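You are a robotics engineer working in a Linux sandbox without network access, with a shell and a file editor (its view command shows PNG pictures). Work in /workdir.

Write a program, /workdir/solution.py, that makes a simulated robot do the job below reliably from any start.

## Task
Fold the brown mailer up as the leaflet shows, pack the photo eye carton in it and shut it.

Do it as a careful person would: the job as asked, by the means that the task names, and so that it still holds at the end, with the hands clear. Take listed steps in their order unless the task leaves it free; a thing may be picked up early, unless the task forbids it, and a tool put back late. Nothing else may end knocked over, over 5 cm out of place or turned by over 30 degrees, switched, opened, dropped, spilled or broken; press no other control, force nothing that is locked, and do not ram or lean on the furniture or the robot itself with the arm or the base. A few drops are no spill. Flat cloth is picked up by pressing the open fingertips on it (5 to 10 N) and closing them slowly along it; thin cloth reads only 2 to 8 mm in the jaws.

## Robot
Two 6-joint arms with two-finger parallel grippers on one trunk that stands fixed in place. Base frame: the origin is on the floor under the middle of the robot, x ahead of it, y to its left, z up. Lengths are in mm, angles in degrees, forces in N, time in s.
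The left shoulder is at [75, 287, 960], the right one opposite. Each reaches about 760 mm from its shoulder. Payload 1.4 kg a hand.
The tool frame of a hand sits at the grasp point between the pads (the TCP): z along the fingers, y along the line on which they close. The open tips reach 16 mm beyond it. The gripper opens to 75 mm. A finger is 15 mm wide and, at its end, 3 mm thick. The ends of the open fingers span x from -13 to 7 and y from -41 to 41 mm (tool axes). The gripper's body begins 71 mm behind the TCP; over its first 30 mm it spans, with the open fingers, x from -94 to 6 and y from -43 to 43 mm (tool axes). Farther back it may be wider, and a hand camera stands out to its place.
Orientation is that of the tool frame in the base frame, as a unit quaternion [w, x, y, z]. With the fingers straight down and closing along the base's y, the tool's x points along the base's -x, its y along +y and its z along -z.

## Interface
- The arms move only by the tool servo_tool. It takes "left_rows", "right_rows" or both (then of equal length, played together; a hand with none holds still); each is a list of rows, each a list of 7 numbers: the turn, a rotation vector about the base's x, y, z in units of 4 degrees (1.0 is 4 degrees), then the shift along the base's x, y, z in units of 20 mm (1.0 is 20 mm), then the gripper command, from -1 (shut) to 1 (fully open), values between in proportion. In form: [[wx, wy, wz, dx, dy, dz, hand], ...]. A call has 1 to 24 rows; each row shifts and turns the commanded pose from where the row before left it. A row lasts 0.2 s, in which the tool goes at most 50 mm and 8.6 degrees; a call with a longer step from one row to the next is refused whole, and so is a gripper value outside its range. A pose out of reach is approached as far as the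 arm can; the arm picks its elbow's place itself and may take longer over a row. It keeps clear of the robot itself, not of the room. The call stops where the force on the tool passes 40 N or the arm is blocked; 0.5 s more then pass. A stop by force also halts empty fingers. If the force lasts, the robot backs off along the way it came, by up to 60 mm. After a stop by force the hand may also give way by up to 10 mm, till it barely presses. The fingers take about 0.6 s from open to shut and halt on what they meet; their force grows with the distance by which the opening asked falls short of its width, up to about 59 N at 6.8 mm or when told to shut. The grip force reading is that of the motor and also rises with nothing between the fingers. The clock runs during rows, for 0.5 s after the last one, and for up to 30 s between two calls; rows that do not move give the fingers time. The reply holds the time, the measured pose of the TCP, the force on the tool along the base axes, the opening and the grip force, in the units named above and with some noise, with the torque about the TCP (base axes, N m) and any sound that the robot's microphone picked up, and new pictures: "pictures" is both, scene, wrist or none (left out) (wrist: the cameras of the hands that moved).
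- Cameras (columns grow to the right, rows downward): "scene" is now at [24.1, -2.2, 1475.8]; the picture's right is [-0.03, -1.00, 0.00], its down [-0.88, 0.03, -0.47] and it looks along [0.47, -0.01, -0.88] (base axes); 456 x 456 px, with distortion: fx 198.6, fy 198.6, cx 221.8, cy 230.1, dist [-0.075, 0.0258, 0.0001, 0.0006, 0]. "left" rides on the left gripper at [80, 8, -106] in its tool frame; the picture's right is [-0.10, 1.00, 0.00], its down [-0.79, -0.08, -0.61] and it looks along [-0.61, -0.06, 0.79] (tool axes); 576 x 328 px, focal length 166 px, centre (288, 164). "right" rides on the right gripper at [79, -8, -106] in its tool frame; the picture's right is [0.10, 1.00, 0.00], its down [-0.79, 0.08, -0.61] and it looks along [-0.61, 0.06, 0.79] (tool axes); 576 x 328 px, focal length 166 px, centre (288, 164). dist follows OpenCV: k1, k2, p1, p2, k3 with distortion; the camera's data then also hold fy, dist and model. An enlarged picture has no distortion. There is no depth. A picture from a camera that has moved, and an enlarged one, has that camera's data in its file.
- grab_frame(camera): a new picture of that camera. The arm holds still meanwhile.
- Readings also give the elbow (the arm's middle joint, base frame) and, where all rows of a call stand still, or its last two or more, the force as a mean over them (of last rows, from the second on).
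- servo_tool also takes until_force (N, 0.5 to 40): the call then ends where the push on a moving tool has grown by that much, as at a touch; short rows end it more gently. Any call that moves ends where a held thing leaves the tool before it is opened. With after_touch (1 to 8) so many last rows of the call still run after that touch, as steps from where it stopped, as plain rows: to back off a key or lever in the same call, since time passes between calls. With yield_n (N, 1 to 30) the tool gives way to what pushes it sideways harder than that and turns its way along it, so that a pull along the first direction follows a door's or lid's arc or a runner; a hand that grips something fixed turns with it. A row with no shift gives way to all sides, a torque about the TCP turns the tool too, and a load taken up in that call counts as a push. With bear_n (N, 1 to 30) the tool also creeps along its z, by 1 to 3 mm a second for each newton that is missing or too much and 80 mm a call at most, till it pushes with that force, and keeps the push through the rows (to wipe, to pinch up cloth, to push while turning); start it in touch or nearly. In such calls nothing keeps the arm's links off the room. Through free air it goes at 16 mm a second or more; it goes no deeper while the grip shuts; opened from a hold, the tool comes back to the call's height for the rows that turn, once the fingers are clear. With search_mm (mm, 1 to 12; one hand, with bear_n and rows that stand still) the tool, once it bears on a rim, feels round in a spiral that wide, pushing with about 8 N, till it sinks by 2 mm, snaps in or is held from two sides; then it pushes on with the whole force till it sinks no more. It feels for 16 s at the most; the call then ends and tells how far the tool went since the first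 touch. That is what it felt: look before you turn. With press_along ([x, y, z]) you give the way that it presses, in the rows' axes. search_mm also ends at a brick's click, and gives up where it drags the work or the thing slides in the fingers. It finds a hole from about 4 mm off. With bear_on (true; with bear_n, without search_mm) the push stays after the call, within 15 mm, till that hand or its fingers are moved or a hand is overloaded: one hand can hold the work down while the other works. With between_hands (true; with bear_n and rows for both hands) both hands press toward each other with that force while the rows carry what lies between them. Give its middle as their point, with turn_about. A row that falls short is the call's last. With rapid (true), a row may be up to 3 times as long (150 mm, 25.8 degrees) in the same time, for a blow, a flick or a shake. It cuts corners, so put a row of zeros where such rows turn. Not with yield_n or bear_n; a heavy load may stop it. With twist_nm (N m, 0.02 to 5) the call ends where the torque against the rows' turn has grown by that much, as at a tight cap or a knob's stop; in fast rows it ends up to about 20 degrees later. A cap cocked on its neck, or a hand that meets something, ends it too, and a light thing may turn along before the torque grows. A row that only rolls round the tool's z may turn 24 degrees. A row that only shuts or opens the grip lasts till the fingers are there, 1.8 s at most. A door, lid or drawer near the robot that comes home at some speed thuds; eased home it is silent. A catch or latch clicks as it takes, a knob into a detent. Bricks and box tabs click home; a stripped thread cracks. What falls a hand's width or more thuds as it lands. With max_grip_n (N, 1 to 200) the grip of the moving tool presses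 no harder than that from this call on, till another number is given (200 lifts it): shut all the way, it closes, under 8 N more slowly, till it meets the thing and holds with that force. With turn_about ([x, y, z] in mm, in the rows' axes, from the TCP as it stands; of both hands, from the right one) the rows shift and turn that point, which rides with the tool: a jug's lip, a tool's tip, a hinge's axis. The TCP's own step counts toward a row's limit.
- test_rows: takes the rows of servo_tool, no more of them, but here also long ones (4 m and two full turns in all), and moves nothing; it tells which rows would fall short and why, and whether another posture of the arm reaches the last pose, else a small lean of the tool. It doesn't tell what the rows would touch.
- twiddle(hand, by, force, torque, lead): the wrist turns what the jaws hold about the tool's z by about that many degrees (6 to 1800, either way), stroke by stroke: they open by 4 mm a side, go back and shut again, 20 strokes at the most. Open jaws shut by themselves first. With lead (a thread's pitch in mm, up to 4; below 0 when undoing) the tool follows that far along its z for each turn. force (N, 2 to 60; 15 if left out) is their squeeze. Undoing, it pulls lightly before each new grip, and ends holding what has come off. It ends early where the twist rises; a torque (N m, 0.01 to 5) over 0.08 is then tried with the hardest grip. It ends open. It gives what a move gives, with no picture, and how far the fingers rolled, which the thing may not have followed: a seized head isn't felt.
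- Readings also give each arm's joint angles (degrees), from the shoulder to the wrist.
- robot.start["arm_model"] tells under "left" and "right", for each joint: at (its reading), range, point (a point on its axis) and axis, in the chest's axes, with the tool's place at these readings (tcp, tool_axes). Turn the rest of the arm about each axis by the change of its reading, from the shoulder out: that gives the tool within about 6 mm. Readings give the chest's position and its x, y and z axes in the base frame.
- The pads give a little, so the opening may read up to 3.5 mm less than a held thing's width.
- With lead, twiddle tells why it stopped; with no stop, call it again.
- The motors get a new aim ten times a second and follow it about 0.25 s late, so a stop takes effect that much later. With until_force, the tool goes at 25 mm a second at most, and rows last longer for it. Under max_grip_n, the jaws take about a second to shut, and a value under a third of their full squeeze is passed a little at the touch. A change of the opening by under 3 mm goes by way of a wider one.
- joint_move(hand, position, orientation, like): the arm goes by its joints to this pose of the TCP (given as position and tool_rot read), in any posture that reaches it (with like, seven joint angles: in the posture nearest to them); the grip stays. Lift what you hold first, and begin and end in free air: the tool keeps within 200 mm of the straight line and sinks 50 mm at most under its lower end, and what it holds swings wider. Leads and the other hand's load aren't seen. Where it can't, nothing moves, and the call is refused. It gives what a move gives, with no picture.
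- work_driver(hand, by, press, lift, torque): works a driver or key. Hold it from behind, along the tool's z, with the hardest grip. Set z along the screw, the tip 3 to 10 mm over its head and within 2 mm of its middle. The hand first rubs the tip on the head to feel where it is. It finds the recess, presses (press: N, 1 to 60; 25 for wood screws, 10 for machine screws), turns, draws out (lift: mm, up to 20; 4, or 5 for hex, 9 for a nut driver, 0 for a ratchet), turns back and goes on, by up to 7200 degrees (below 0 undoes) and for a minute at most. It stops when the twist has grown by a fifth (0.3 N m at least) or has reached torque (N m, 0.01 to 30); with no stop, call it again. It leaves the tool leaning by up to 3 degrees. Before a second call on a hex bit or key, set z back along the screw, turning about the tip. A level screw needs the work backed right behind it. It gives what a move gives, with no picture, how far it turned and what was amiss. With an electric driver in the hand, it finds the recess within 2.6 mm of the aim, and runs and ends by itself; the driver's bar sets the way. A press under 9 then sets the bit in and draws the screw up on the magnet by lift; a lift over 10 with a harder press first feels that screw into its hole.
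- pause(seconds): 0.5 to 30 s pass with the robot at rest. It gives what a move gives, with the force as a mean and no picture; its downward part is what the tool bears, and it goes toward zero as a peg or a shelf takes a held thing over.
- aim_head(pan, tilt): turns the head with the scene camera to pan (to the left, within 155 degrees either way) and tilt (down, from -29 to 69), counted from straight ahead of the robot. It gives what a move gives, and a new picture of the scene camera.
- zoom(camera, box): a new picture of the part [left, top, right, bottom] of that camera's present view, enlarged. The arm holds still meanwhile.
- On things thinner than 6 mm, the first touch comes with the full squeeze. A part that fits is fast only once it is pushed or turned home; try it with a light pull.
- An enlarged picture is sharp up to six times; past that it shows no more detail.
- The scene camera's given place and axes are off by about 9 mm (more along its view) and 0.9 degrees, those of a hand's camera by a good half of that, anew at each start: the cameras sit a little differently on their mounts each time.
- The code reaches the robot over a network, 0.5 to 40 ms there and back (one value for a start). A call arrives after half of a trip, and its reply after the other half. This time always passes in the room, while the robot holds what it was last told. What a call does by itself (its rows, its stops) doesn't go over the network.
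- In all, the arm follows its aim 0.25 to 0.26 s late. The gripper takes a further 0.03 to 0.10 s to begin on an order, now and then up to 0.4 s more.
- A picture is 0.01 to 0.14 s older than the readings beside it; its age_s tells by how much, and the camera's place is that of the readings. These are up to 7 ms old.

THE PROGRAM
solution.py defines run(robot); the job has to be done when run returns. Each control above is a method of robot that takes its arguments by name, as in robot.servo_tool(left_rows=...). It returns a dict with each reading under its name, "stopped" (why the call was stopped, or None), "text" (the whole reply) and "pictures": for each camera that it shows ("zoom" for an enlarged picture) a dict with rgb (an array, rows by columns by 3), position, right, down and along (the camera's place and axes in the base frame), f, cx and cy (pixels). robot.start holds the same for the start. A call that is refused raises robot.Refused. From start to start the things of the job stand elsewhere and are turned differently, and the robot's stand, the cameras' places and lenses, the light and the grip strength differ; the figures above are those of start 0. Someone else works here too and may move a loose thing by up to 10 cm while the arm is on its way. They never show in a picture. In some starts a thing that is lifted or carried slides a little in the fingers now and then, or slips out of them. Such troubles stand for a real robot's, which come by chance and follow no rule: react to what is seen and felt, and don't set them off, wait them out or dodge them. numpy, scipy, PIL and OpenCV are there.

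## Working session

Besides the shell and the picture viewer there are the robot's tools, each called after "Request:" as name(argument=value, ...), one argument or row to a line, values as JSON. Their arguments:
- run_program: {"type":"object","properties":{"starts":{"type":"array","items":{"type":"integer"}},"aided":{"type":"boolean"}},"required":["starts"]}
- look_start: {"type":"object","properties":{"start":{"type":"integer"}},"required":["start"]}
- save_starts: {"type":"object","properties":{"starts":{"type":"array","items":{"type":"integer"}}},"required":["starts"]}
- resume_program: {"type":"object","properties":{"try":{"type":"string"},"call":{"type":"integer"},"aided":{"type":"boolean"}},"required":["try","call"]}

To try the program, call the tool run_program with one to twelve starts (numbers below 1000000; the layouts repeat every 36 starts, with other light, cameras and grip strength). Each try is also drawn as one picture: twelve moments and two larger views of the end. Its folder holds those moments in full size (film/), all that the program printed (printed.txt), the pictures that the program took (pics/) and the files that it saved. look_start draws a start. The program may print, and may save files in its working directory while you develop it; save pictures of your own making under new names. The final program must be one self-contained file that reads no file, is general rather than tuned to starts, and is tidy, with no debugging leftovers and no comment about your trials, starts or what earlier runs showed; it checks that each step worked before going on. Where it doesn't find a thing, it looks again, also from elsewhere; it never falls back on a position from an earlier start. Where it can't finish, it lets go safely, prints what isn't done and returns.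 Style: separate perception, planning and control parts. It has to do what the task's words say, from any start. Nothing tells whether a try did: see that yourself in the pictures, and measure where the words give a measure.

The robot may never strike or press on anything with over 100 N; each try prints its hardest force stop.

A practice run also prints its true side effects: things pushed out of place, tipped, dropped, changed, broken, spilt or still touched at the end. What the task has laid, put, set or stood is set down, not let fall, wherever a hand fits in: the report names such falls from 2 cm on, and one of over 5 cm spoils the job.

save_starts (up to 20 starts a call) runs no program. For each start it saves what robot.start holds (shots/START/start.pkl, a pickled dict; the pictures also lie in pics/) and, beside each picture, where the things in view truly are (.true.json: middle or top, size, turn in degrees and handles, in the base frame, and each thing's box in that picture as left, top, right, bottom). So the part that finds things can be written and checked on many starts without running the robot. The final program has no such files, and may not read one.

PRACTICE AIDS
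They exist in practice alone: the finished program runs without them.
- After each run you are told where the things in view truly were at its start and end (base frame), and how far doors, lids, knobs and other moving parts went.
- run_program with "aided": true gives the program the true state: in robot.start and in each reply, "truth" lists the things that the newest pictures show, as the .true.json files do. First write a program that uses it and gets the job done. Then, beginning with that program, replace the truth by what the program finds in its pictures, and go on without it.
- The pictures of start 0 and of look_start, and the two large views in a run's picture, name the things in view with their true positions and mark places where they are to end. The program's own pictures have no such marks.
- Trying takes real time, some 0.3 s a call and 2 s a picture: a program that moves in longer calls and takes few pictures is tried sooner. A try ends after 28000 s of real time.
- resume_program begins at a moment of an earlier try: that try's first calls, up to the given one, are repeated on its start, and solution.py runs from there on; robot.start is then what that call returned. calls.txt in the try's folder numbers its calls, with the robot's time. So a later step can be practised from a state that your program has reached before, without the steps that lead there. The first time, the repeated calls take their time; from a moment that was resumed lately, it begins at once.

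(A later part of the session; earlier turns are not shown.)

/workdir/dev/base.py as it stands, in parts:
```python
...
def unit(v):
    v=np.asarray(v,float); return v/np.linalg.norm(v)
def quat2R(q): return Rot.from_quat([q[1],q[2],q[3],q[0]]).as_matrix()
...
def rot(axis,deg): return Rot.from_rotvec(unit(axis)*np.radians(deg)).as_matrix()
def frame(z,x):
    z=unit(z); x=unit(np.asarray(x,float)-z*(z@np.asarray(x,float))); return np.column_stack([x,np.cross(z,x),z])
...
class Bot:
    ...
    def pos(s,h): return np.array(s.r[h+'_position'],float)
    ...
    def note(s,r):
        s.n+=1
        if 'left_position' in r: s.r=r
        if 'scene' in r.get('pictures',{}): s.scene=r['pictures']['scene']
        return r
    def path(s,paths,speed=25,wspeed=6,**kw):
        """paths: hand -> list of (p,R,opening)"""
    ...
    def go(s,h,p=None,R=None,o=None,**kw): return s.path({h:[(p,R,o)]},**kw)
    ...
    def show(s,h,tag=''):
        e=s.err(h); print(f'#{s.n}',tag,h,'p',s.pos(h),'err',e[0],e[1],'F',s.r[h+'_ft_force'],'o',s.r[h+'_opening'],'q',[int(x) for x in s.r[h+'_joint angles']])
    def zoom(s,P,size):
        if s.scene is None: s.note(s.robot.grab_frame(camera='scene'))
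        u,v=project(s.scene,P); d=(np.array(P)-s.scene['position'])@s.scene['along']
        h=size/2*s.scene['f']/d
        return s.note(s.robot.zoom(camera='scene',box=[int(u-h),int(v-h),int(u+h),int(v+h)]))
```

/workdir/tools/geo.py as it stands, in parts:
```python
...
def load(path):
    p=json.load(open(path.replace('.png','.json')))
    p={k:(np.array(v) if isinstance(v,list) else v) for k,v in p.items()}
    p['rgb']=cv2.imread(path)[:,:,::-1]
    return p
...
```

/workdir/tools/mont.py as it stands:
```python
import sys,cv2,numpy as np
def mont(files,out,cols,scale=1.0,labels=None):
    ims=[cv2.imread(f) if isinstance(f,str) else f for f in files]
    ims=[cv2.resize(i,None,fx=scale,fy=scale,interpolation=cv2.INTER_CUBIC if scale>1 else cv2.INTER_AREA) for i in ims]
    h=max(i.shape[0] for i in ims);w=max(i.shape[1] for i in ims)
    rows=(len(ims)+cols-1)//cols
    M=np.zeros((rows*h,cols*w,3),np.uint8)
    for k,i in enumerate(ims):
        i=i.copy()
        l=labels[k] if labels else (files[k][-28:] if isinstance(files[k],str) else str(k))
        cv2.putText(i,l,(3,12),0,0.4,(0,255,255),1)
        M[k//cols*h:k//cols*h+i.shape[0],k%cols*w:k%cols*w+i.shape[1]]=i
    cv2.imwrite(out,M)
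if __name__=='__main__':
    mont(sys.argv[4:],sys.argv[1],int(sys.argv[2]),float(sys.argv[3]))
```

```bash
cd /workdir
cat >> dev/base.py <<'E'
SIDE={'left':-1,'right':1}
QLO=np.array([-148,-88,2,-88,2,-118.]);QHI=np.array([173,118,175,88,178,118.])
def ik(h,p,R):
    s=SIDE[h]; W=np.asarray(p,float)-166.3*R[:,2]-44*R[:,0]-[60,-300*s,960]
    a1=np.arctan2(W[1],W[0]); Q=rot([0,0,1],-np.degrees(a1))@R
    a5=-np.arcsin(np.clip(Q[1,2],-1,1)); ph=np.arctan2(Q[0,2],Q[2,2])%(2*np.pi); a6=np.arctan2(Q[1,0],Q[1,1])
    if ph>np.radians(300): ph-=2*np.pi
    r=np.hypot(W[0],W[1])-20-74*np.sin(ph); z=W[2]-74*np.cos(ph)
    L1,L2=264,np.hypot(60,245); d=np.hypot(r,z)
    c=(d*d-L1*L1-L2*L2)/(2*L1*L2); e=np.arccos(np.clip(c,-1,1))
    q2=np.arctan2(r,z)-np.arctan2(L2*np.sin(e),L1+L2*np.cos(e)); q3=e+np.arctan2(60,245)
    q=np.degrees([s*a1,q2,q3,ph-q2-q3,np.pi/2+s*a5,s*a6])
    m=min(np.min(q-QLO),np.min(QHI-q),(L1+L2-d)*0.7)
    return q,m
def fk(h,q):
    s=SIDE[h]; R=rot([0,0,1],s*q[0]); p=np.array([60,-300*s,960.])+R@[20,0,0]; pts=[p]
    for a,v in((q[1],[0,0,264]),(q[2],[-60,0,245]),(q[3],[0,0,74])):
        R=R@rot([0,1,0],a); p=p+R@v; pts.append(p)
    R=R@rot([1,0,0],s*(q[4]-90))@rot([0,0,1],s*q[5])
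    return p+R@[44,0,166.3],R,pts
E
python3 - <<'E'
import sys; sys.path.insert(0,'dev')
from base import *
st=pickle.load(open(f'shots/0/start.pkl','rb'))
for h in SIDE: print(ik(h,st[h+'_position'],quat2R(st[h+'_tool_rot'])),st[h+'_joint angles'])
c=np.array([45,0,1500.]);P=np.array([420,-60,1000.]);v=unit(P-c)
z=unit(np.cross([0,0,1],v));up=np.cross(v,z)
for x in(-v,up,v,-up): print(ik('right',P,frame(z,x)))
E
cat > solution.py <<'E'
import sys; sys.path.insert(0,'/workdir/dev')
from base import *
def run(robot):
    b=Bot(robot)
    b.go('left',[330,520,960]); b.show('left')
    b.note(robot.aim_head(pan=0,tilt=50))
    c=b.scene['position']; P=np.array([420,-60,1000.])
    v=unit(P-c)
    z=unit(np.cross([0,0,1],v))
    up=np.cross(v,z)
    b.go('right',[400,-250,950],frame([0.4,0.4,-1],[-1,0,0]))
    for x,o in ((-v,75),(-v,0),(-up,75),(up,75)):
        R=frame(z,x)
        print(ik('right',P,R))
        if ik('right',P,R)[1]<2: continue
        b.go('right',P,R,o); b.show('right')
        b.go('right');b.show('right')
        b.zoom(P-z*70-x*10,320)
        b.zoom(P-z*25,130)
        b.go('right',P,frame(z,-v))
E
```

```text
(array([40.8, 10.1, 86.2, 83.1, 89.3, 40.3]), np.float64(4.917818128931216)) [40.9, 10.1, 0.0, 86.2, 83.1, 89.3, 40.3]
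(array([-36.4,  23.6,  84.3,  71.3,  90.2, -35.8]), np.float64(16.675422198011518)) [-36.4, 23.7, 0.0, 84.4, 71.3, 90.2, -35.9]
(array([ 11.2,  33. , 129.9, -72.9,  20.3, 142.8]), np.float64(-24.78190034371343))
(array([  15.2,   24. ,  144.3,  -78.3,   24.3, -127.2]), np.float64(-9.218099656286554))
(array([ 14.6,  11.2, 139.4, -60.6,  23.7, -37.2]), np.float64(21.6744553385648))
(array([ 10.8,  22.6, 125.8, -58.4,  19.9,  52.8]), np.float64(17.888933817412326))
```

Request:
run_program(
  starts=[5],
)

```text
start 5: the program ran to its end; ended at 13 s after 8 calls; force stops 0; side effects: none; picture: runs/006_start5/film.png
truly, at the start (base frame, mm): brown mailer middle [405.0, 133.0, 731.0], turned -58.0 degrees; photo eye carton middle [579.0, -113.0, 743.0], turned -149.0 degrees; brown mailer inside top [408.0, 135.0, 733.0], turned -58.0 degrees; brown mailer left wall top middle [326.0, 260.0, 731.0], turned to 0.0 degrees (shut 90.0, open 0.0); brown mailer left outer wall middle [342.0, 235.0, 731.0], turned to -0.0 degrees (shut 90.0, open 0.0); brown mailer left inner wall middle [311.0, 285.0, 731.0], turned to 0.0 degrees (shut 90.0, open 0.0); brown mailer left front ear middle [275.0, 188.0, 731.0], turned to -0.0 degrees (shut 90.0, open 0.0); brown mailer left back ear middle [414.0, 273.0, 731.0], turned to 0.0 degrees (shut 90.0, open 0.0); brown mailer front wall middle [334.0, 89.0, 731.0], turned to 0.0 degrees (shut 90.0, open 0.0); brown mailer back wall middle [475.0, 176.0, 731.0], turned to -0.0 degrees (shut 90.0, open 0.0); brown mailer left lid wing middle [493.0, 306.0, 731.0], turned to 0.0 degrees (shut 90.0, open 0.0); brown mailer lid middle [545.0, 219.0, 731.0], turned to -0.0 degrees (shut 90.0, open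 0.0); brown mailer right outer wall middle [467.0, 30.0, 731.0], turned to -0.0 degrees (shut 90.0, open 0.0); brown mailer right front ear middle [395.0, -8.0, 731.0], turned to -0.0 degrees (shut 90.0, open 0.0); brown mailer right back ear middle [534.0, 78.0, 731.0], turned to 0.0 degrees (shut 90.0, open 0.0); brown mailer right wall top middle [483.0, 5.0, 731.0], turned to 0.0 degrees (shut 90.0, open 0.0)
truly, at the end (base frame, mm): brown mailer middle [405.0, 133.0, 731.0], turned -58.0 degrees; photo eye carton middle [579.0, -113.0, 743.0], turned -149.0 degrees; brown mailer inside top [408.0, 135.0, 733.0], turned -58.0 degrees; brown mailer right front ear middle [395.0, -8.0, 731.0], turned to -0.0 degrees (shut 90.0, open 0.0); brown mailer right inner wall middle [498.0, -20.0, 731.0], turned to 0.0 degrees (shut 90.0, open 0.0); brown mailer right wall top middle [483.0, 5.0, 731.0], turned to 0.0 degrees (shut 90.0, open 0.0); brown mailer right outer wall middle [467.0, 30.0, 731.0], turned to -0.0 degrees (shut 90.0, open 0.0); leaflet middle [593.0, 483.0, 863.0], turned -42.0 degrees; brown mailer front wall middle [334.0, 89.0, 731.0], turned to 0.0 degrees (shut 90.0, open 0.0); brown mailer right back ear middle [534.0, 78.0, 731.0], turned to 0.0 degrees (shut 90.0, open 0.0); brown mailer left inner wall middle [311.0, 285.0, 731.0], turned to 0.0 degrees (shut 90.0, open 0.0); brown mailer left wall top middle [326.0, 260.0, 731.0], turned to 0.0 degrees (shut 90.0, open 0.0); brown mailer left back ear middle [414.0, 273.0, 731.0], turned to 0.0 degrees (shut 90.0, open 0.0); brown mailer left lid wing middle [493.0, 306.0, 731.0], turned to 0.0 degrees (shut 90.0, open 0.0); brown mailer back wall middle [475.0, 176.0, 731.0], turned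 to -0.0 degrees (shut 90.0, open 0.0); brown mailer left outer wall middle [342.0, 235.0, 731.0], turned to -0.0 degrees (shut 90.0, open 0.0)
truly, parts that move: brown mailer left wall top turns from 90 (shut) to 0 (open) degrees: 0 at the start, 0 to 0 on the way, 0 at the end; brown mailer left outer wall turns from 90 (shut) to 0 (open) degrees: -0 at the start, -0 to -0 on the way, -0 at the end; brown mailer left inner wall turns from 90 (shut) to 0 (open) degrees: 0 at the start, 0 to 0 on the way, 0 at the end; brown mailer left front ear turns from 90 (shut) to 0 (open) degrees: -0 at the start, -0 to -0 on the way, -0 at the end; brown mailer left back ear turns from 90 (shut) to 0 (open) degrees: 0 at the start, 0 to 0 on the way, 0 at the end; brown mailer front wall turns from 90 (shut) to 0 (open) degrees: 0 at the start, 0 to 0 on the way, 0 at the end; brown mailer back wall turns from 90 (shut) to 0 (open) degrees: -0 at the start, -0 to -0 on the way, -0 at the end; brown mailer left lid wing turns from 90 (shut) to 0 (open) degrees: 0 at the start, 0 to 0 on the way, 0 at the end
#1  left p [331.1 518.2 959.2] err [ 1.1 -1.8 -0.8] [ 0.8 -0.7  1. ] F [-3.9, -3.0, -2.4] o 75.2 q [-34, 23, 0, 80, 74, 90, -33]
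(array([ 11.2,  33. , 129.7, -72.7,  20.1, 141.9]), np.float64(-23.938229136366573))
(array([ 11.2,  33. , 129.7, -72.7,  20.1, 141.9]), np.float64(-23.938229136366573))
(array([ 10.8,  22.5, 125.7, -58.2,  19.7,  51.9]), np.float64(17.74905557761636))
#4  right p [425.8 -63.6 996.7] err [ 5.8 -3.6 -3.3] [-1.6  1.  -1.7] F [1.5, -0.1, 1.9] o 74.7 q [10, 21, 0, 125, -51, 21, 48]
#5  right p [ 425.5  -62.3 1007.9] err [ 5.5 -2.3  7.9] [ 0.1 -1.1 -1.3] F [0.4, -0.3, 2.2] o 74.7 q [10, 21, 0, 125, -57, 20, 51]
(array([  15.1,   24.3,  144.1,  -78.3,   24.1, -128.1]), np.float64(-10.061770863633456))
```

```bash
cd /workdir; ls runs/006_start5/pics runs/006_start5/film | tr '\n' ' '; python3 tools/mont.py v/a.png 2 1.7 runs/006_start5/pics/*zoom.png runs/006_start5/film/11*
```

```text
runs/006_start5/film: 00_0s.png 01_0s.png 02_4s.png 03_4s.png 04_4s.png 05_4s.png 06_9s.png 07_9s.png 08_9s.png 09_9s.png 10_13s.png 11_13s.png  runs/006_start5/pics: 000_left.json 000_left.png 000_right.json 000_right.png 000_scene.json 000_scene.png 002_scene.json 002_scene.png 007_zoom.json 007_zoom.png 008_zoom.json 008_zoom.png 
```

View /workdir/v/a.png

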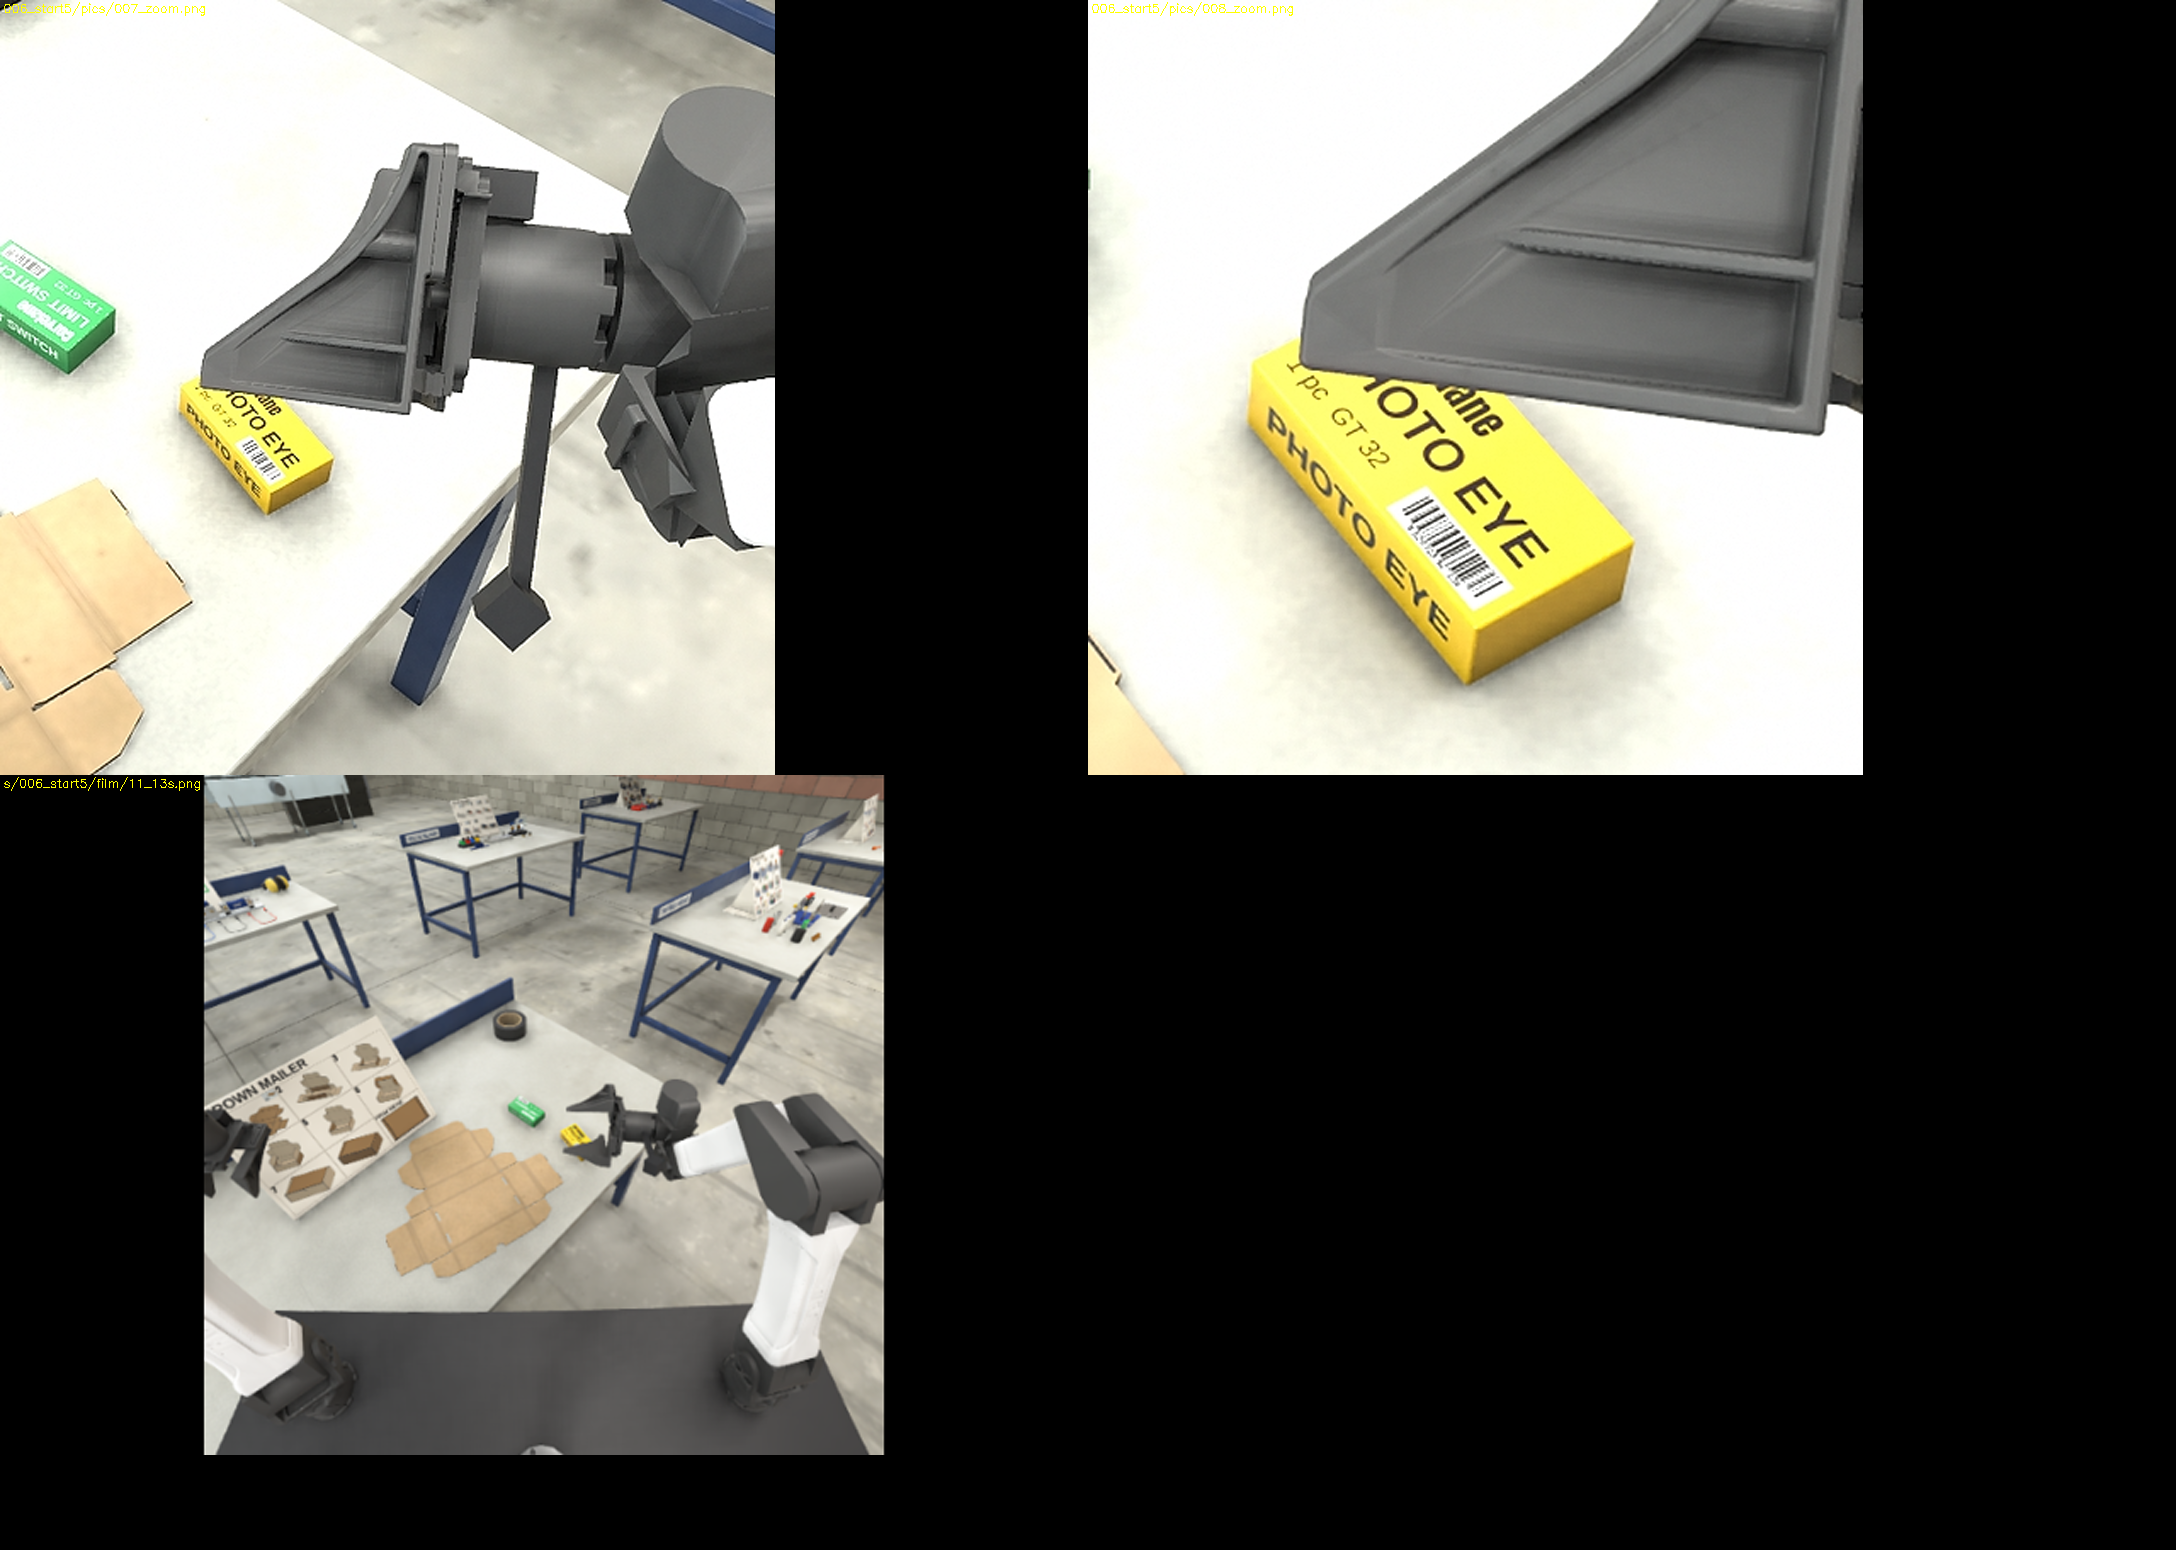

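```bash
cd /workdir
cat >> dev/base.py <<'E'
AB={'left outer wall':'Lo','left wall top':'Lt','left inner wall':'Li','right outer wall':'Ro','right wall top':'Rt','right inner wall':'Ri','front wall':'F','back wall':'B','lid':'lid','tuck flap':'flap','left lid wing':'Lw','right lid wing':'Rw','left front ear':'LF','right front ear':'RF','left back ear':'LB','right back ear':'RB'}
def truth(r): return {t['name']:t for t in r.get('truth',[])}
def angs(r):
    T=truth(r); return {a:T['brown mailer '+k]['now'] for k,a in AB.items() if 'brown mailer '+k in T}
def sa(r):
    T=truth(r); m=T.get('brown mailer',{})
    return ' '.join(f'{k}={v:.0f}' for k,v in angs(r).items() if abs(v)>0.5)+f" | {m.get('centre')} {m.get('yaw')} t{m.get('tilt')} @{r.get('time')}"
class Frame:
    def __init__(s,c,yaw):
        s.c=np.array([c[0],c[1],730.]); s.yaw=yaw; s.R=rot([0,0,1],yaw)
    def p(s,*v): return s.c+s.R@np.array(v,float).reshape(3)
    def d(s,*v): return s.R@np.array(v,float).reshape(3)
    def inv(s,p): return s.R.T@(np.array(p)-s.c)
    def ori(s,z,x): return s.R@frame(z,x)
def tframe(r):
    m=truth(r)['brown mailer']; return Frame(m['centre'],m['yaw'])
def tcp(tip,R,off=(0,0,16)): return np.array(tip)-R@np.array(off,float)
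def extra(r): return [l for l in r['text'].split('\n') if not l.startswith(('left_','right_','chest','head','time'))]
E
cat > solution.py <<'E'
import sys; sys.path.insert(0,'/workdir/dev')
from base import *
def run(robot):
    b=Bot(robot); M=tframe(robot.start)
    RL=M.ori([0.35,0,-1],[0,-1,0]); RR=M.ori([-0.5,0,-1],[0,-1,0])
    pl=tcp(M.p(-30,0,3),RL); pr=tcp(M.p(222,0,0),RR)
    print(ik('left',pl,RL),ik('right',pr,RR))
    b.path({'left':[(pl+[0,0,60],RL,0)],'right':[(pr+[0,0,60],RR,0)]});b.show('left');b.show('right')
    b.path({'left':[(pl+[0,0,20],RL,0)],'right':[(pr+[0,0,20],RR,0)]},speed=10);b.show('left');b.show('right')
    for h,p in(('left',pl),('right',pr)):
        for dz in (12,8,4,0,-4,-8):
            b.go(h,p+[0,0,dz],speed=4);b.show(h,dz)
    r=b.note(robot.grab_frame(camera='scene'));print(sa(r))
    b.zoom(M.p(200,0,0),150)
    b.note(robot.zoom(camera='right',box=[188,94,388,208]))
    for dx in (10,16,22,28):
        r=b.go('right',pr+M.d(-dx,0,-4),speed=4,pictures='wrist');b.show('right',dx);print(M.inv(b.pos('right')),sa(r))
    b.note(robot.zoom(camera='right',box=[188,94,388,208]))
    for dx,dz in ((28,4),(28,12),(30,20),(34,28),(42,36),(55,42),(70,50)):
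        r=b.go('right',pr+M.d(-dx,0,dz),speed=4,pictures='wrist');b.show('right',(dx,dz));print(M.inv(b.pos('right')),sa(r))
    b.zoom(M.p(150,0,0),300)
E
```

```text
(no output)
```

Request:
run_program(
  starts=[8],
  aided=true,
)

```text
start 8: the program ran to its end; ended at 26 s after 30 calls; force stops 0; side effects: mailer is still touched; picture: runs/007_start8/film.png
truly, at the start (base frame, mm): brown mailer middle [393.0, -56.0, 731.0], turned -69.0 degrees; photo eye carton middle [570.0, -178.0, 743.0], turned -173.0 degrees; brown mailer inside top [397.0, -54.0, 733.0], turned -69.0 degrees; brown mailer right front ear middle [358.0, -192.0, 731.0], turned to -0.0 degrees (shut 90.0, open 0.0); brown mailer left front ear middle [276.0, 21.0, 731.0], turned to -0.0 degrees (shut 90.0, open 0.0); brown mailer left wall top middle [339.0, 84.0, 731.0], turned to 0.0 degrees (shut 90.0, open 0.0); brown mailer left outer wall middle [350.0, 56.0, 731.0], turned to -0.0 degrees (shut 90.0, open 0.0); brown mailer left inner wall middle [328.0, 111.0, 731.0], turned to 0.0 degrees (shut 90.0, open 0.0); brown mailer right outer wall middle [437.0, -168.0, 731.0], turned to -0.0 degrees (shut 90.0, open 0.0); brown mailer right wall top middle [447.0, -196.0, 731.0], turned to 0.0 degrees (shut 90.0, open 0.0); brown mailer front wall middle [316.0, -86.0, 731.0], turned to 0.0 degrees (shut 90.0, open 0.0); brown mailer right inner wall middle [458.0, -223.0, 731.0], turned to 0.0 degrees (shut 90.0, open 0.0); brown mailer left back ear middle [428.0, 81.0, 731.0], turned to 0.0 degrees (shut 90.0, open 0.0); brown mailer right back ear middle [511.0, -133.0, 731.0], turned to -0.0 degrees (shut 90.0, open 0.0); brown mailer back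 wall middle [471.0, -26.0, 731.0], turned to -0.0 degrees (shut 90.0, open 0.0); brown mailer left lid wing middle [511.0, 98.0, 731.0], turned to 0.0 degrees (shut 90.0, open 0.0)
truly, at the end (base frame, mm): brown mailer middle [393.0, -56.0, 731.0], turned -69.0 degrees; photo eye carton middle [570.0, -178.0, 743.0], turned -173.0 degrees; brown mailer inside top [397.0, -55.0, 733.0], turned -69.0 degrees; brown mailer right inner wall middle [458.0, -223.0, 732.0], turned to -0.0 degrees (shut 90.0, open 0.0); brown mailer right wall top middle [447.0, -196.0, 732.0], turned to -0.0 degrees (shut 90.0, open 0.0); brown mailer right outer wall middle [437.0, -168.0, 731.0], turned to 0.0 degrees (shut 90.0, open 0.0); brown mailer left outer wall middle [350.0, 56.0, 731.0], turned to 0.0 degrees (shut 90.0, open 0.0); brown mailer back wall middle [471.0, -26.0, 731.0], turned to 0.0 degrees (shut 90.0, open 0.0); brown mailer left back ear middle [428.0, 80.0, 731.0], turned to 0.0 degrees (shut 90.0, open 0.0); brown mailer right front ear middle [358.0, -192.0, 732.0], turned to -0.0 degrees (shut 90.0, open 0.0); brown mailer front wall middle [316.0, -86.0, 731.0], turned to 0.0 degrees (shut 90.0, open 0.0); brown mailer left wall top middle [339.0, 84.0, 732.0], turned to -0.0 degrees (shut 90.0, open 0.0); brown mailer right back ear middle [511.0, -133.0, 732.0], turned to 0.0 degrees (shut 90.0, open 0.0); brown mailer left front ear middle [276.0, 21.0, 731.0], turned to 0.0 degrees (shut 90.0, open 0.0); brown mailer left inner wall middle [328.0, 111.0, 732.0], turned to -0.0 degrees (shut 90.0, open 0.0); brown mailer lid middle [547.0, 3.0, 732.0], turned to -0.0 degrees (shut 90.0, open 0.0)
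truly, parts that move: brown mailer right front ear turns from 90 (shut) to 0 (open) degrees: -0 at the start, -0 to -0 on the way, -0 at the end; brown mailer left front ear turns from 90 (shut) to 0 (open) degrees: -0 at the start, -0 to -0 on the way, 0 at the end; brown mailer left wall top turns from 90 (shut) to 0 (open) degrees: 0 at the start, 0 to 0 on the way, -0 at the end; brown mailer left outer wall turns from 90 (shut) to 0 (open) degrees: -0 at the start, -0 to -0 on the way, 0 at the end; brown mailer left inner wall turns from 90 (shut) to 0 (open) degrees: 0 at the start, 0 to 0 on the way, -0 at the end; brown mailer right outer wall turns from 90 (shut) to 0 (open) degrees: -0 at the start, -0 to -0 on the way, 0 at the end; brown mailer right wall top turns from 90 (shut) to 0 (open) degrees: 0 at the start, 0 to 0 on the way, -0 at the end; brown mailer front wall turns from 90 (shut) to 0 (open) degrees: 0 at the start, 0 to 0 on the way, 0 at the end
7, 66, 66, -25]
#13 -4 right p [ 479.2 -270.4  751.1] err [ 4.1 -0.5 10.8] [-0.8 -0.6 -0.3] F [-1.8, 0.1, 1.6] o 0.1 q [-2, 67, 0, 57, 66, 66, -25]
#14 -8 right p [ 480.5 -270.6  748.5] err [ 5.4 -0.7 12.2] [-0.8 -0.8 -0.2] F [-0.6, 1.0, 1.1] o 0.1 q [-2, 67, 0, 57, 65, 66, -25]
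 | [393.0, -56.0, 731.0] -69.0 t0 @None
#18 10 right p [ 480.  -268.   748.6] err [ 8.5 -7.4  8.3] [-0.8 -1.5  0. ] F [8.6, -2.9, 5.2] o 0.1 q [-2, 66, 0, 58, 64, 66, -25]
[229.1   5.2  18.6]  | [393.0, -56.0, 731.0] -69.0 t0 @14.6
#19 16 right p [ 479.9 -267.6  748.5] err [ 10.5 -12.6   8.2] [-0.8 -1.8  0. ] F [8.6, -3.8, 4.1] o 0.1 q [-2, 66, 0, 59, 63, 66, -25]
[228.7   5.3  18.5]  | [393.0, -56.0, 731.0] -69.0 t0 @15.5
#20 22 right p [ 479.4 -267.1  748.4] err [ 12.2 -17.7   8.1] [-1.  -2.3 -0.4] F [7.5, -5.5, 4.2] o 0.1 q [-2, 65, 0, 61, 62, 66, -24]
[228.    5.   18.4]  | [393.0, -56.0, 731.0] -69.0 t0 @16.5
#21 28 right p [ 478.7 -264.9  748.6] err [ 13.6 -21.1   8.3] [-1.9 -2.6 -0.3] F [7.4, -5.4, 4.2] o 0.1 q [-1, 64, 0, 62, 61, 67, -24]
[225.7   5.1  18.6]  | [393.0, -56.0, 731.0] -69.0 t0 @17.4
#23 (28, 4) right p [ 475.8 -258.3  748.8] err [ 10.7 -14.5   0.5] [-1.6 -2.2 -0.1] F [4.5, -3.0, -0.1] o 0.1 q [0, 64, 0, 63, 60, 67, -23]
[218.5   4.8  18.8]  | [393.0, -56.0, 731.0] -69.0 t0 @18.4
#24 (28, 12) right p [ 470.4 -251.   749.6] err [ 5.3 -7.2 -6.7] [-0.8 -1.1  0.4] F [4.7, -1.4, -0.3] o 0.1 q [0, 63, 0, 63, 61, 66, -23]
[209.8   2.4  19.6]  | [393.0, -56.0, 731.0] -69.0 t0 @19.4
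#25 (30, 20) right p [ 469.6 -250.9  749.8] err [  5.2  -9.  -14.5] [-0.9 -0.9  0.2] F [5.5, -2.8, -3.2] o 0.1 q [0, 63, 0, 63, 61, 66, -23]
[209.4   1.7  19.8]  | [393.0, -56.0, 731.0] -69.0 t0 @20.5
#26 (34, 28) right p [ 464.4 -244.6  760.2] err [  1.5  -6.4 -12.1] [-0.6  0.2  0.3] F [7.2, -1.6, -1.8] o 0.1 q [0, 62, 0, 64, 63, 65, -23]
[201.7  -0.9  30.2]  | [393.0, -56.0, 731.0] -69.0 t0 @21.7
#27 (42, 36) right p [ 461.  -236.9  767.9] err [  0.9  -6.2 -12.4] [-0.6  0.3  0.3] F [6.7, -0.4, -1.2] o 0.1 q [1, 60, 0, 65, 63, 65, -22]
[193.3  -1.3  37.9]  | [393.0, -56.0, 731.0] -69.0 t0 @22.8
#28 (55, 42) right p [ 453.5 -225.2  775.2] err [ -1.9  -6.6 -11.1] [-0.7  1.2  0.3] F [8.2, -0.4, -1.7] o 0.1 q [2, 59, 0, 68, 63, 65, -20]
[179.6  -4.2  45.2]  | [393.0, -56.0, 731.0] -69.0 t0 @24.2
#29 (70, 50) right p [ 446.6 -210.7  784. ] err [ -3.4  -6.1 -10.3] [-0.7  1.6  0.4] F [6.3, -1.1, -1.7] o 0.1 q [4, 56, 0, 70, 62, 65, -18]
[163.6  -5.4  54. ]  | [393.0, -56.0, 731.0] -69.0 t0 @25.7
```

```bash
cd /workdir; head -18 runs/007_start8/printed.txt; python3 tools/mont.py v/a.png 2 1 runs/007_start8/pics/*zoom.png
```

```text
(array([36.8, 47.2, 96.9, 19.4, 79.9, 59.3]), np.float64(58.69038396229052)) (array([ -2.8,  67.7,  58.1,  65.6,  65.8, -26.2]), np.float64(22.385103955515746))
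#1  left p [377.3 -21.  812.8] err [-3.1  2.1  4.7] [ 1.  -0.3 -0.9] F [-1.4, 1.3, 2.1] o 0.0 q [37, 38, 0, 94, 30, 80, 58]
#1  right p [ 477.  -270.4  806. ] err [ 1.9 -0.5  1.7] [-1.4 -0.8 -0.9] F [-9.2, 1.0, -0.4] o 0.1 q [-2, 60, 0, 56, 72, 67, -24]
#2  left p [381.9 -25.8 778.1] err [ 1.5 -2.7 10. ] [ 0.1 -0.8 -0.6] F [0.1, -1.0, 1.6] o 0.0 q [37, 43, 0, 95, 24, 80, 58]
#2  right p [ 478.6 -269.9  776.1] err [ 3.5  0.  11.8] [-0.8 -0.6 -0.3] F [0.2, 0.8, 1.6] o 0.1 q [-2, 64, 0, 56, 69, 66, -25]
#3 12 left p [383.9 -26.5 771.1] err [ 3.5 -3.4 11. ] [-0.2 -1.1 -0.5] F [0.4, -0.2, 1.7] o 0.0 q [37, 44, 0, 95, 22, 80, 58]
#4 8 left p [383.9 -26.7 766.9] err [ 3.5 -3.6 10.8] [-0.  -1.1 -0.5] F [0.1, -0.1, 1.7] o 0.0 q [37, 45, 0, 95, 21, 80, 58]
#5 4 left p [384.5 -27.3 763.3] err [ 4.1 -4.2 11.2] [-0.1 -1.2 -0.5] F [0.8, -0.3, 2.8] o 0.0 q [37, 45, 0, 95, 21, 80, 58]
#6 0 left p [384.8 -27.3 759.6] err [ 4.4 -4.2 11.5] [-0.2 -1.2 -0.5] F [0.0, -0.7, 3.4] o 0.0 q [37, 46, 0, 95, 20, 80, 58]
#7 -4 left p [384.8 -27.2 757.2] err [ 4.4 -4.1 13.1] [-0.3 -1.1 -0.5] F [-0.6, 0.0, 3.8] o 0.0 q [37, 46, 0, 96, 20, 80, 58]
#8 -8 left p [384.7 -27.3 756.7] err [ 4.3 -4.2 16.6] [-0.5 -1.  -0.5] F [-1.0, -0.6, 5.0] o 0.0 q [37, 46, 0, 96, 20, 79, 58]
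#9 12 right p [ 480.  -270.2  768. ] err [ 4.9 -0.3 11.7] [-0.8 -0.8 -0.2] F [1.1, 0.7, 1.2] o 0.1 q [-2, 65, 0, 56, 68, 66, -25]
#10 8 right p [ 480.2 -270.3  764.9] err [ 5.1 -0.4 12.6] [-0.9 -0.9 -0.2] F [0.3, 0.5, 2.2] o 0.1 q [-2, 65, 0, 57, 67, 66, -25]
#11 4 right p [ 480.  -270.3  759.9] err [ 4.9 -0.4 11.6] [-0.8 -0.8 -0.2] F [-0.8, -0.4, 2.0] o 0.1 q [-2, 66, 0, 57, 67, 66, -25]
#12 0 right p [ 480.1 -270.3  755.8] err [ 5.  -0.4 11.5] [-0.8 -0.8 -0.2] F [0.0, 0.0, 1.6] o 0.1 q [-2, 66, 0, 57, 66, 66, -25]
#13 -4 right p [ 479.2 -270.4  751.1] err [ 4.1 -0.5 10.8] [-0.8 -0.6 -0.3] F [-1.8, 0.1, 1.6] o 0.1 q [-2, 67, 0, 57, 66, 66, -25]
#14 -8 right p [ 480.5 -270.6  748.5] err [ 5.4 -0.7 12.2] [-0.8 -0.8 -0.2] F [-0.6, 1.0, 1.1] o 0.1 q [-2, 67, 0, 57, 65, 66, -25]
 | [393.0, -56.0, 731.0] -69.0 t0 @None
```

View /workdir/v/a.png

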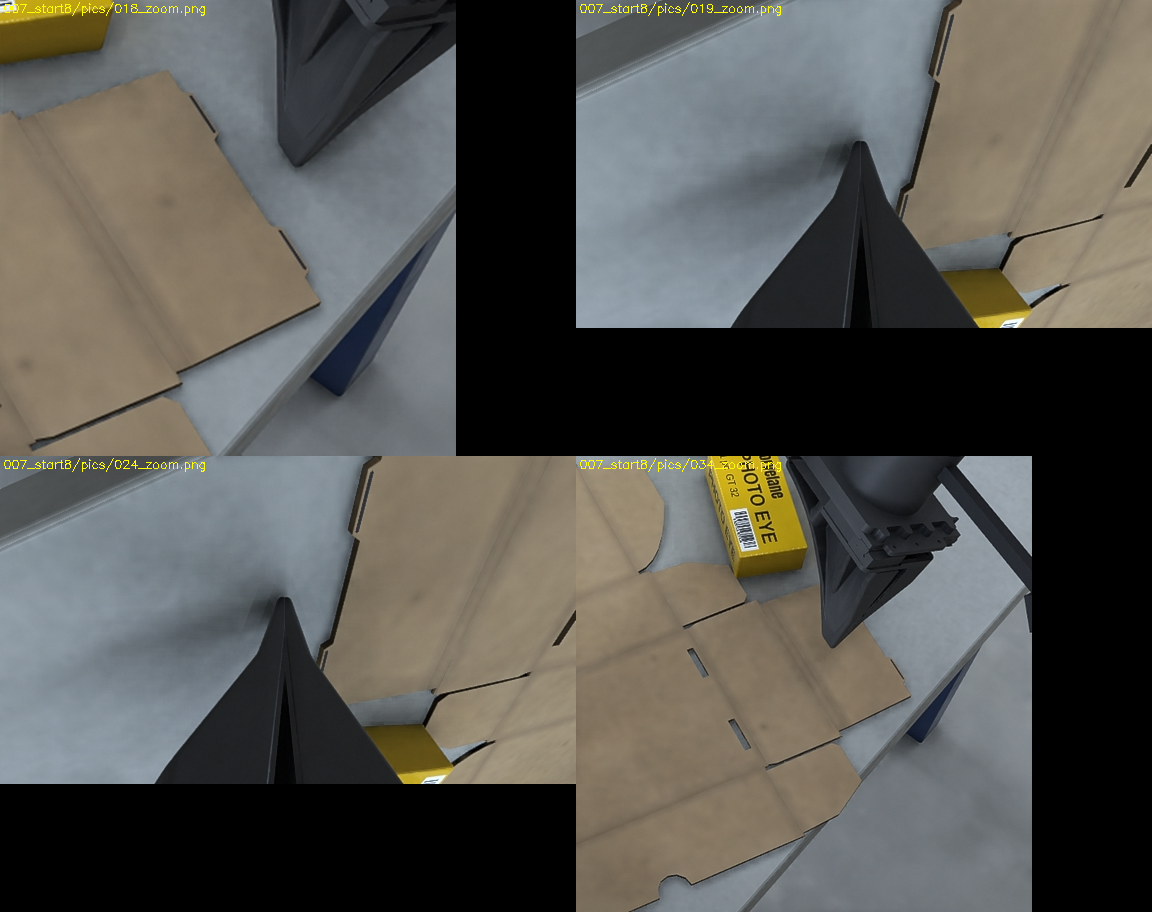

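```bash
cd /workdir; cat > solution.py <<'E'
import sys; sys.path.insert(0,'/workdir/dev')
from base import *
def run(robot):
    b=Bot(robot); log=[]
    rng=np.random.default_rng(0)
    posts=[{'left':[0,40,100,20,90,0],'right':[0,40,100,20,90,0]},{'left':[-10,50,60,30,70,40],'right':[-10,50,60,30,110,-40]},{'left':[0,20,120,10,120,-40],'right':[0,20,120,10,60,40]}]
    for post in posts:
        q={h:np.array(post[h],float) for h in SIDE}
        for k in range(30):
            if k: 
                for h in SIDE:
                    q[h]=q[h]+rng.choice([-1,1],6)*rng.choice([0.3,1,3,5],6)
                    q[h]=np.clip(q[h],np.array(post[h])-[8,8,8,12,15,15],np.array(post[h])+[8,4,4,12,15,15])
            P={h:fk(h,q[h]) for h in SIDE}
            sp=rng.choice([5,25]) if k else 25
            r=b.path({h:[(P[h][0]+[0,0,0],P[h][1],0)] for h in SIDE},speed=sp)
            log.append(({h:q[h].copy() for h in SIDE},sp,{k:v for k,v in r.items() if k not in('pictures','truth')}))
            if k%10==9:
                r=b.note(robot.pause(seconds=1.5))
                log.append(({h:q[h].copy() for h in SIDE},0,{k:v for k,v in r.items() if k not in('pictures','truth')}))
    pickle.dump(log,open('log.pkl','wb'))
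E
python3 - <<'E'
import sys; sys.path.insert(0,'dev')
from base import *
for q in ([0,40,100,20,90,0],[-10,50,60,30,70,40],[0,20,120,10,120,-40],[0,44,104,32,90,0],[0,24,124,22,90,0]): print(fk('left',q)[0])
E
```

```text
[494.  300.  772.3]
[654.5 320.1 911.6]
[446.5 407.6 865.5]
[400.1 300.  733.6]
[366.5 300.  780.9]
```

```bash
cd /workdir; python3 - <<'E'
import re
s=open('solution.py').read()
s=re.sub(r"posts=.*","posts=[{'left':[25,20,100,50,90,0],'right':[-30,45,100,20,90,0]},{'left':[28,35,70,55,70,40],'right':[-30,50,60,30,110,-40]},{'left':[25,5,120,10,100,-40],'right':[-30,20,120,10,60,40]}]",s)
open('solution.py','w').write(s)
import sys; sys.path.insert(0,'dev')
from base import *
for q in ([25,20,100,50,90,0],[25,24,104,62,90,0],[28,35,70,55,70,40],[28,39,74,67,70,40],[25,5,120,10,100,-40],[25,9,124,22,100,-40]): print(fk('left',q)[0])
E
```

```text
[378.  151.7 893.3]
[306.8 184.9 868.6]
[433.5   6.9 952. ]
[375.2  37.9 904.1]
[463.7 174.4 943.1]
[400.5 203.8 872.3]
```

Request:
run_program(
  starts=[4],
  aided=true,
)

```text
start 4: the program ran to its end; ended at 155 s after 99 calls; force stops 0; side effects: none; picture: runs/008_start4/film.png
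truly, at the start (base frame, mm): brown mailer middle [377.0, 166.0, 731.0], turned -13.0 degrees; photo eye carton middle [664.0, -98.0, 743.0], turned 39.0 degrees; brown mailer inside top [378.0, 170.0, 733.0], turned -13.0 degrees; brown mailer left back ear middle [283.0, 271.0, 731.0], turned to 0.0 degrees (shut 90.0, open 0.0); brown mailer back wall middle [395.0, 247.0, 731.0], turned to -0.0 degrees (shut 90.0, open 0.0); brown mailer left lid wing middle [315.0, 350.0, 731.0], turned to 0.0 degrees (shut 90.0, open 0.0); brown mailer lid middle [413.0, 326.0, 731.0], turned to -0.0 degrees (shut 90.0, open 0.0); brown mailer left outer wall middle [260.0, 192.0, 731.0], turned to -0.0 degrees (shut 90.0, open 0.0); brown mailer left wall top middle [231.0, 199.0, 731.0], turned to 0.0 degrees (shut 90.0, open 0.0); brown mailer left inner wall middle [202.0, 205.0, 731.0], turned to 0.0 degrees (shut 90.0, open 0.0); brown mailer tuck flap middle [430.0, 402.0, 731.0], turned to -0.0 degrees (shut 90.0, open 0.0); brown mailer left front ear middle [247.0, 111.0, 731.0], turned to -0.0 degrees (shut 90.0, open 0.0); brown mailer right back ear middle [507.0, 220.0, 731.0], turned to 0.0 degrees (shut 90.0, open 0.0); brown mailer front wall middle [359.0, 85.0, 731.0], turned to 0.0 degrees (shut 90.0, open 0.0); brown mailer right lid wing middle [512.0, 305.0, 731.0], turned to 0.0 degrees (shut 90.0, open 0.0); brown mailer right outer wall middle [494.0, 139.0, 731.0], turned to -0.0 degrees (shut 90.0, open 0.0)
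truly, at the end (base frame, mm): brown mailer middle [377.0, 166.0, 731.0], turned -13.0 degrees; photo eye carton middle [664.0, -98.0, 743.0], turned 39.0 degrees; brown mailer inside top [378.0, 170.0, 733.0], turned -13.0 degrees; brown mailer right front ear middle [471.0, 61.0, 731.0], turned to -0.0 degrees (shut 90.0, open 0.0); brown mailer front wall middle [359.0, 85.0, 731.0], turned to 0.0 degrees (shut 90.0, open 0.0); brown mailer right outer wall middle [494.0, 139.0, 731.0], turned to -0.0 degrees (shut 90.0, open 0.0); brown mailer right wall top middle [523.0, 133.0, 731.0], turned to 0.0 degrees (shut 90.0, open 0.0); brown mailer right inner wall middle [552.0, 126.0, 731.0], turned to 0.0 degrees (shut 90.0, open 0.0); brown mailer right back ear middle [507.0, 220.0, 731.0], turned to 0.0 degrees (shut 90.0, open 0.0); brown mailer back wall middle [395.0, 247.0, 731.0], turned to -0.0 degrees (shut 90.0, open 0.0); brown mailer left front ear middle [247.0, 111.0, 731.0], turned to -0.0 degrees (shut 90.0, open 0.0); brown mailer left outer wall middle [260.0, 192.0, 731.0], turned to -0.0 degrees (shut 90.0, open 0.0); brown mailer left wall top middle [231.0, 199.0, 731.0], turned to 0.0 degrees (shut 90.0, open 0.0); brown mailer left back ear middle [283.0, 271.0, 731.0], turned to 0.0 degrees (shut 90.0, open 0.0); brown mailer right lid wing middle [512.0, 305.0, 731.0], turned to 0.0 degrees (shut 90.0, open 0.0); brown mailer lid middle [413.0, 326.0, 731.0], turned to -0.0 degrees (shut 90.0, open 0.0)
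truly, parts that move: brown mailer left back ear turns from 90 (shut) to 0 (open) degrees: 0 at the start, 0 to 0 on the way, 0 at the end; brown mailer back wall turns from 90 (shut) to 0 (open) degrees: -0 at the start, -0 to -0 on the way, -0 at the end; brown mailer left lid wing turns from 90 (shut) to 0 (open) degrees: 0 at the start, 0 to 0 on the way, 0 at the end; brown mailer lid turns from 90 (shut) to 0 (open) degrees: -0 at the start, -0 to -0 on the way, -0 at the end; brown mailer left outer wall turns from 90 (shut) to 0 (open) degrees: -0 at the start, -0 to -0 on the way, -0 at the end; brown mailer left wall top turns from 90 (shut) to 0 (open) degrees: 0 at the start, 0 to 0 on the way, 0 at the end; brown mailer left inner wall turns from 90 (shut) to 0 (open) degrees: 0 at the start, 0 to 0 on the way, 0 at the end; brown mailer tuck flap turns from 90 (shut) to 0 (open) degrees: -0 at the start, -0 to -0 on the way, -0 at the end
```

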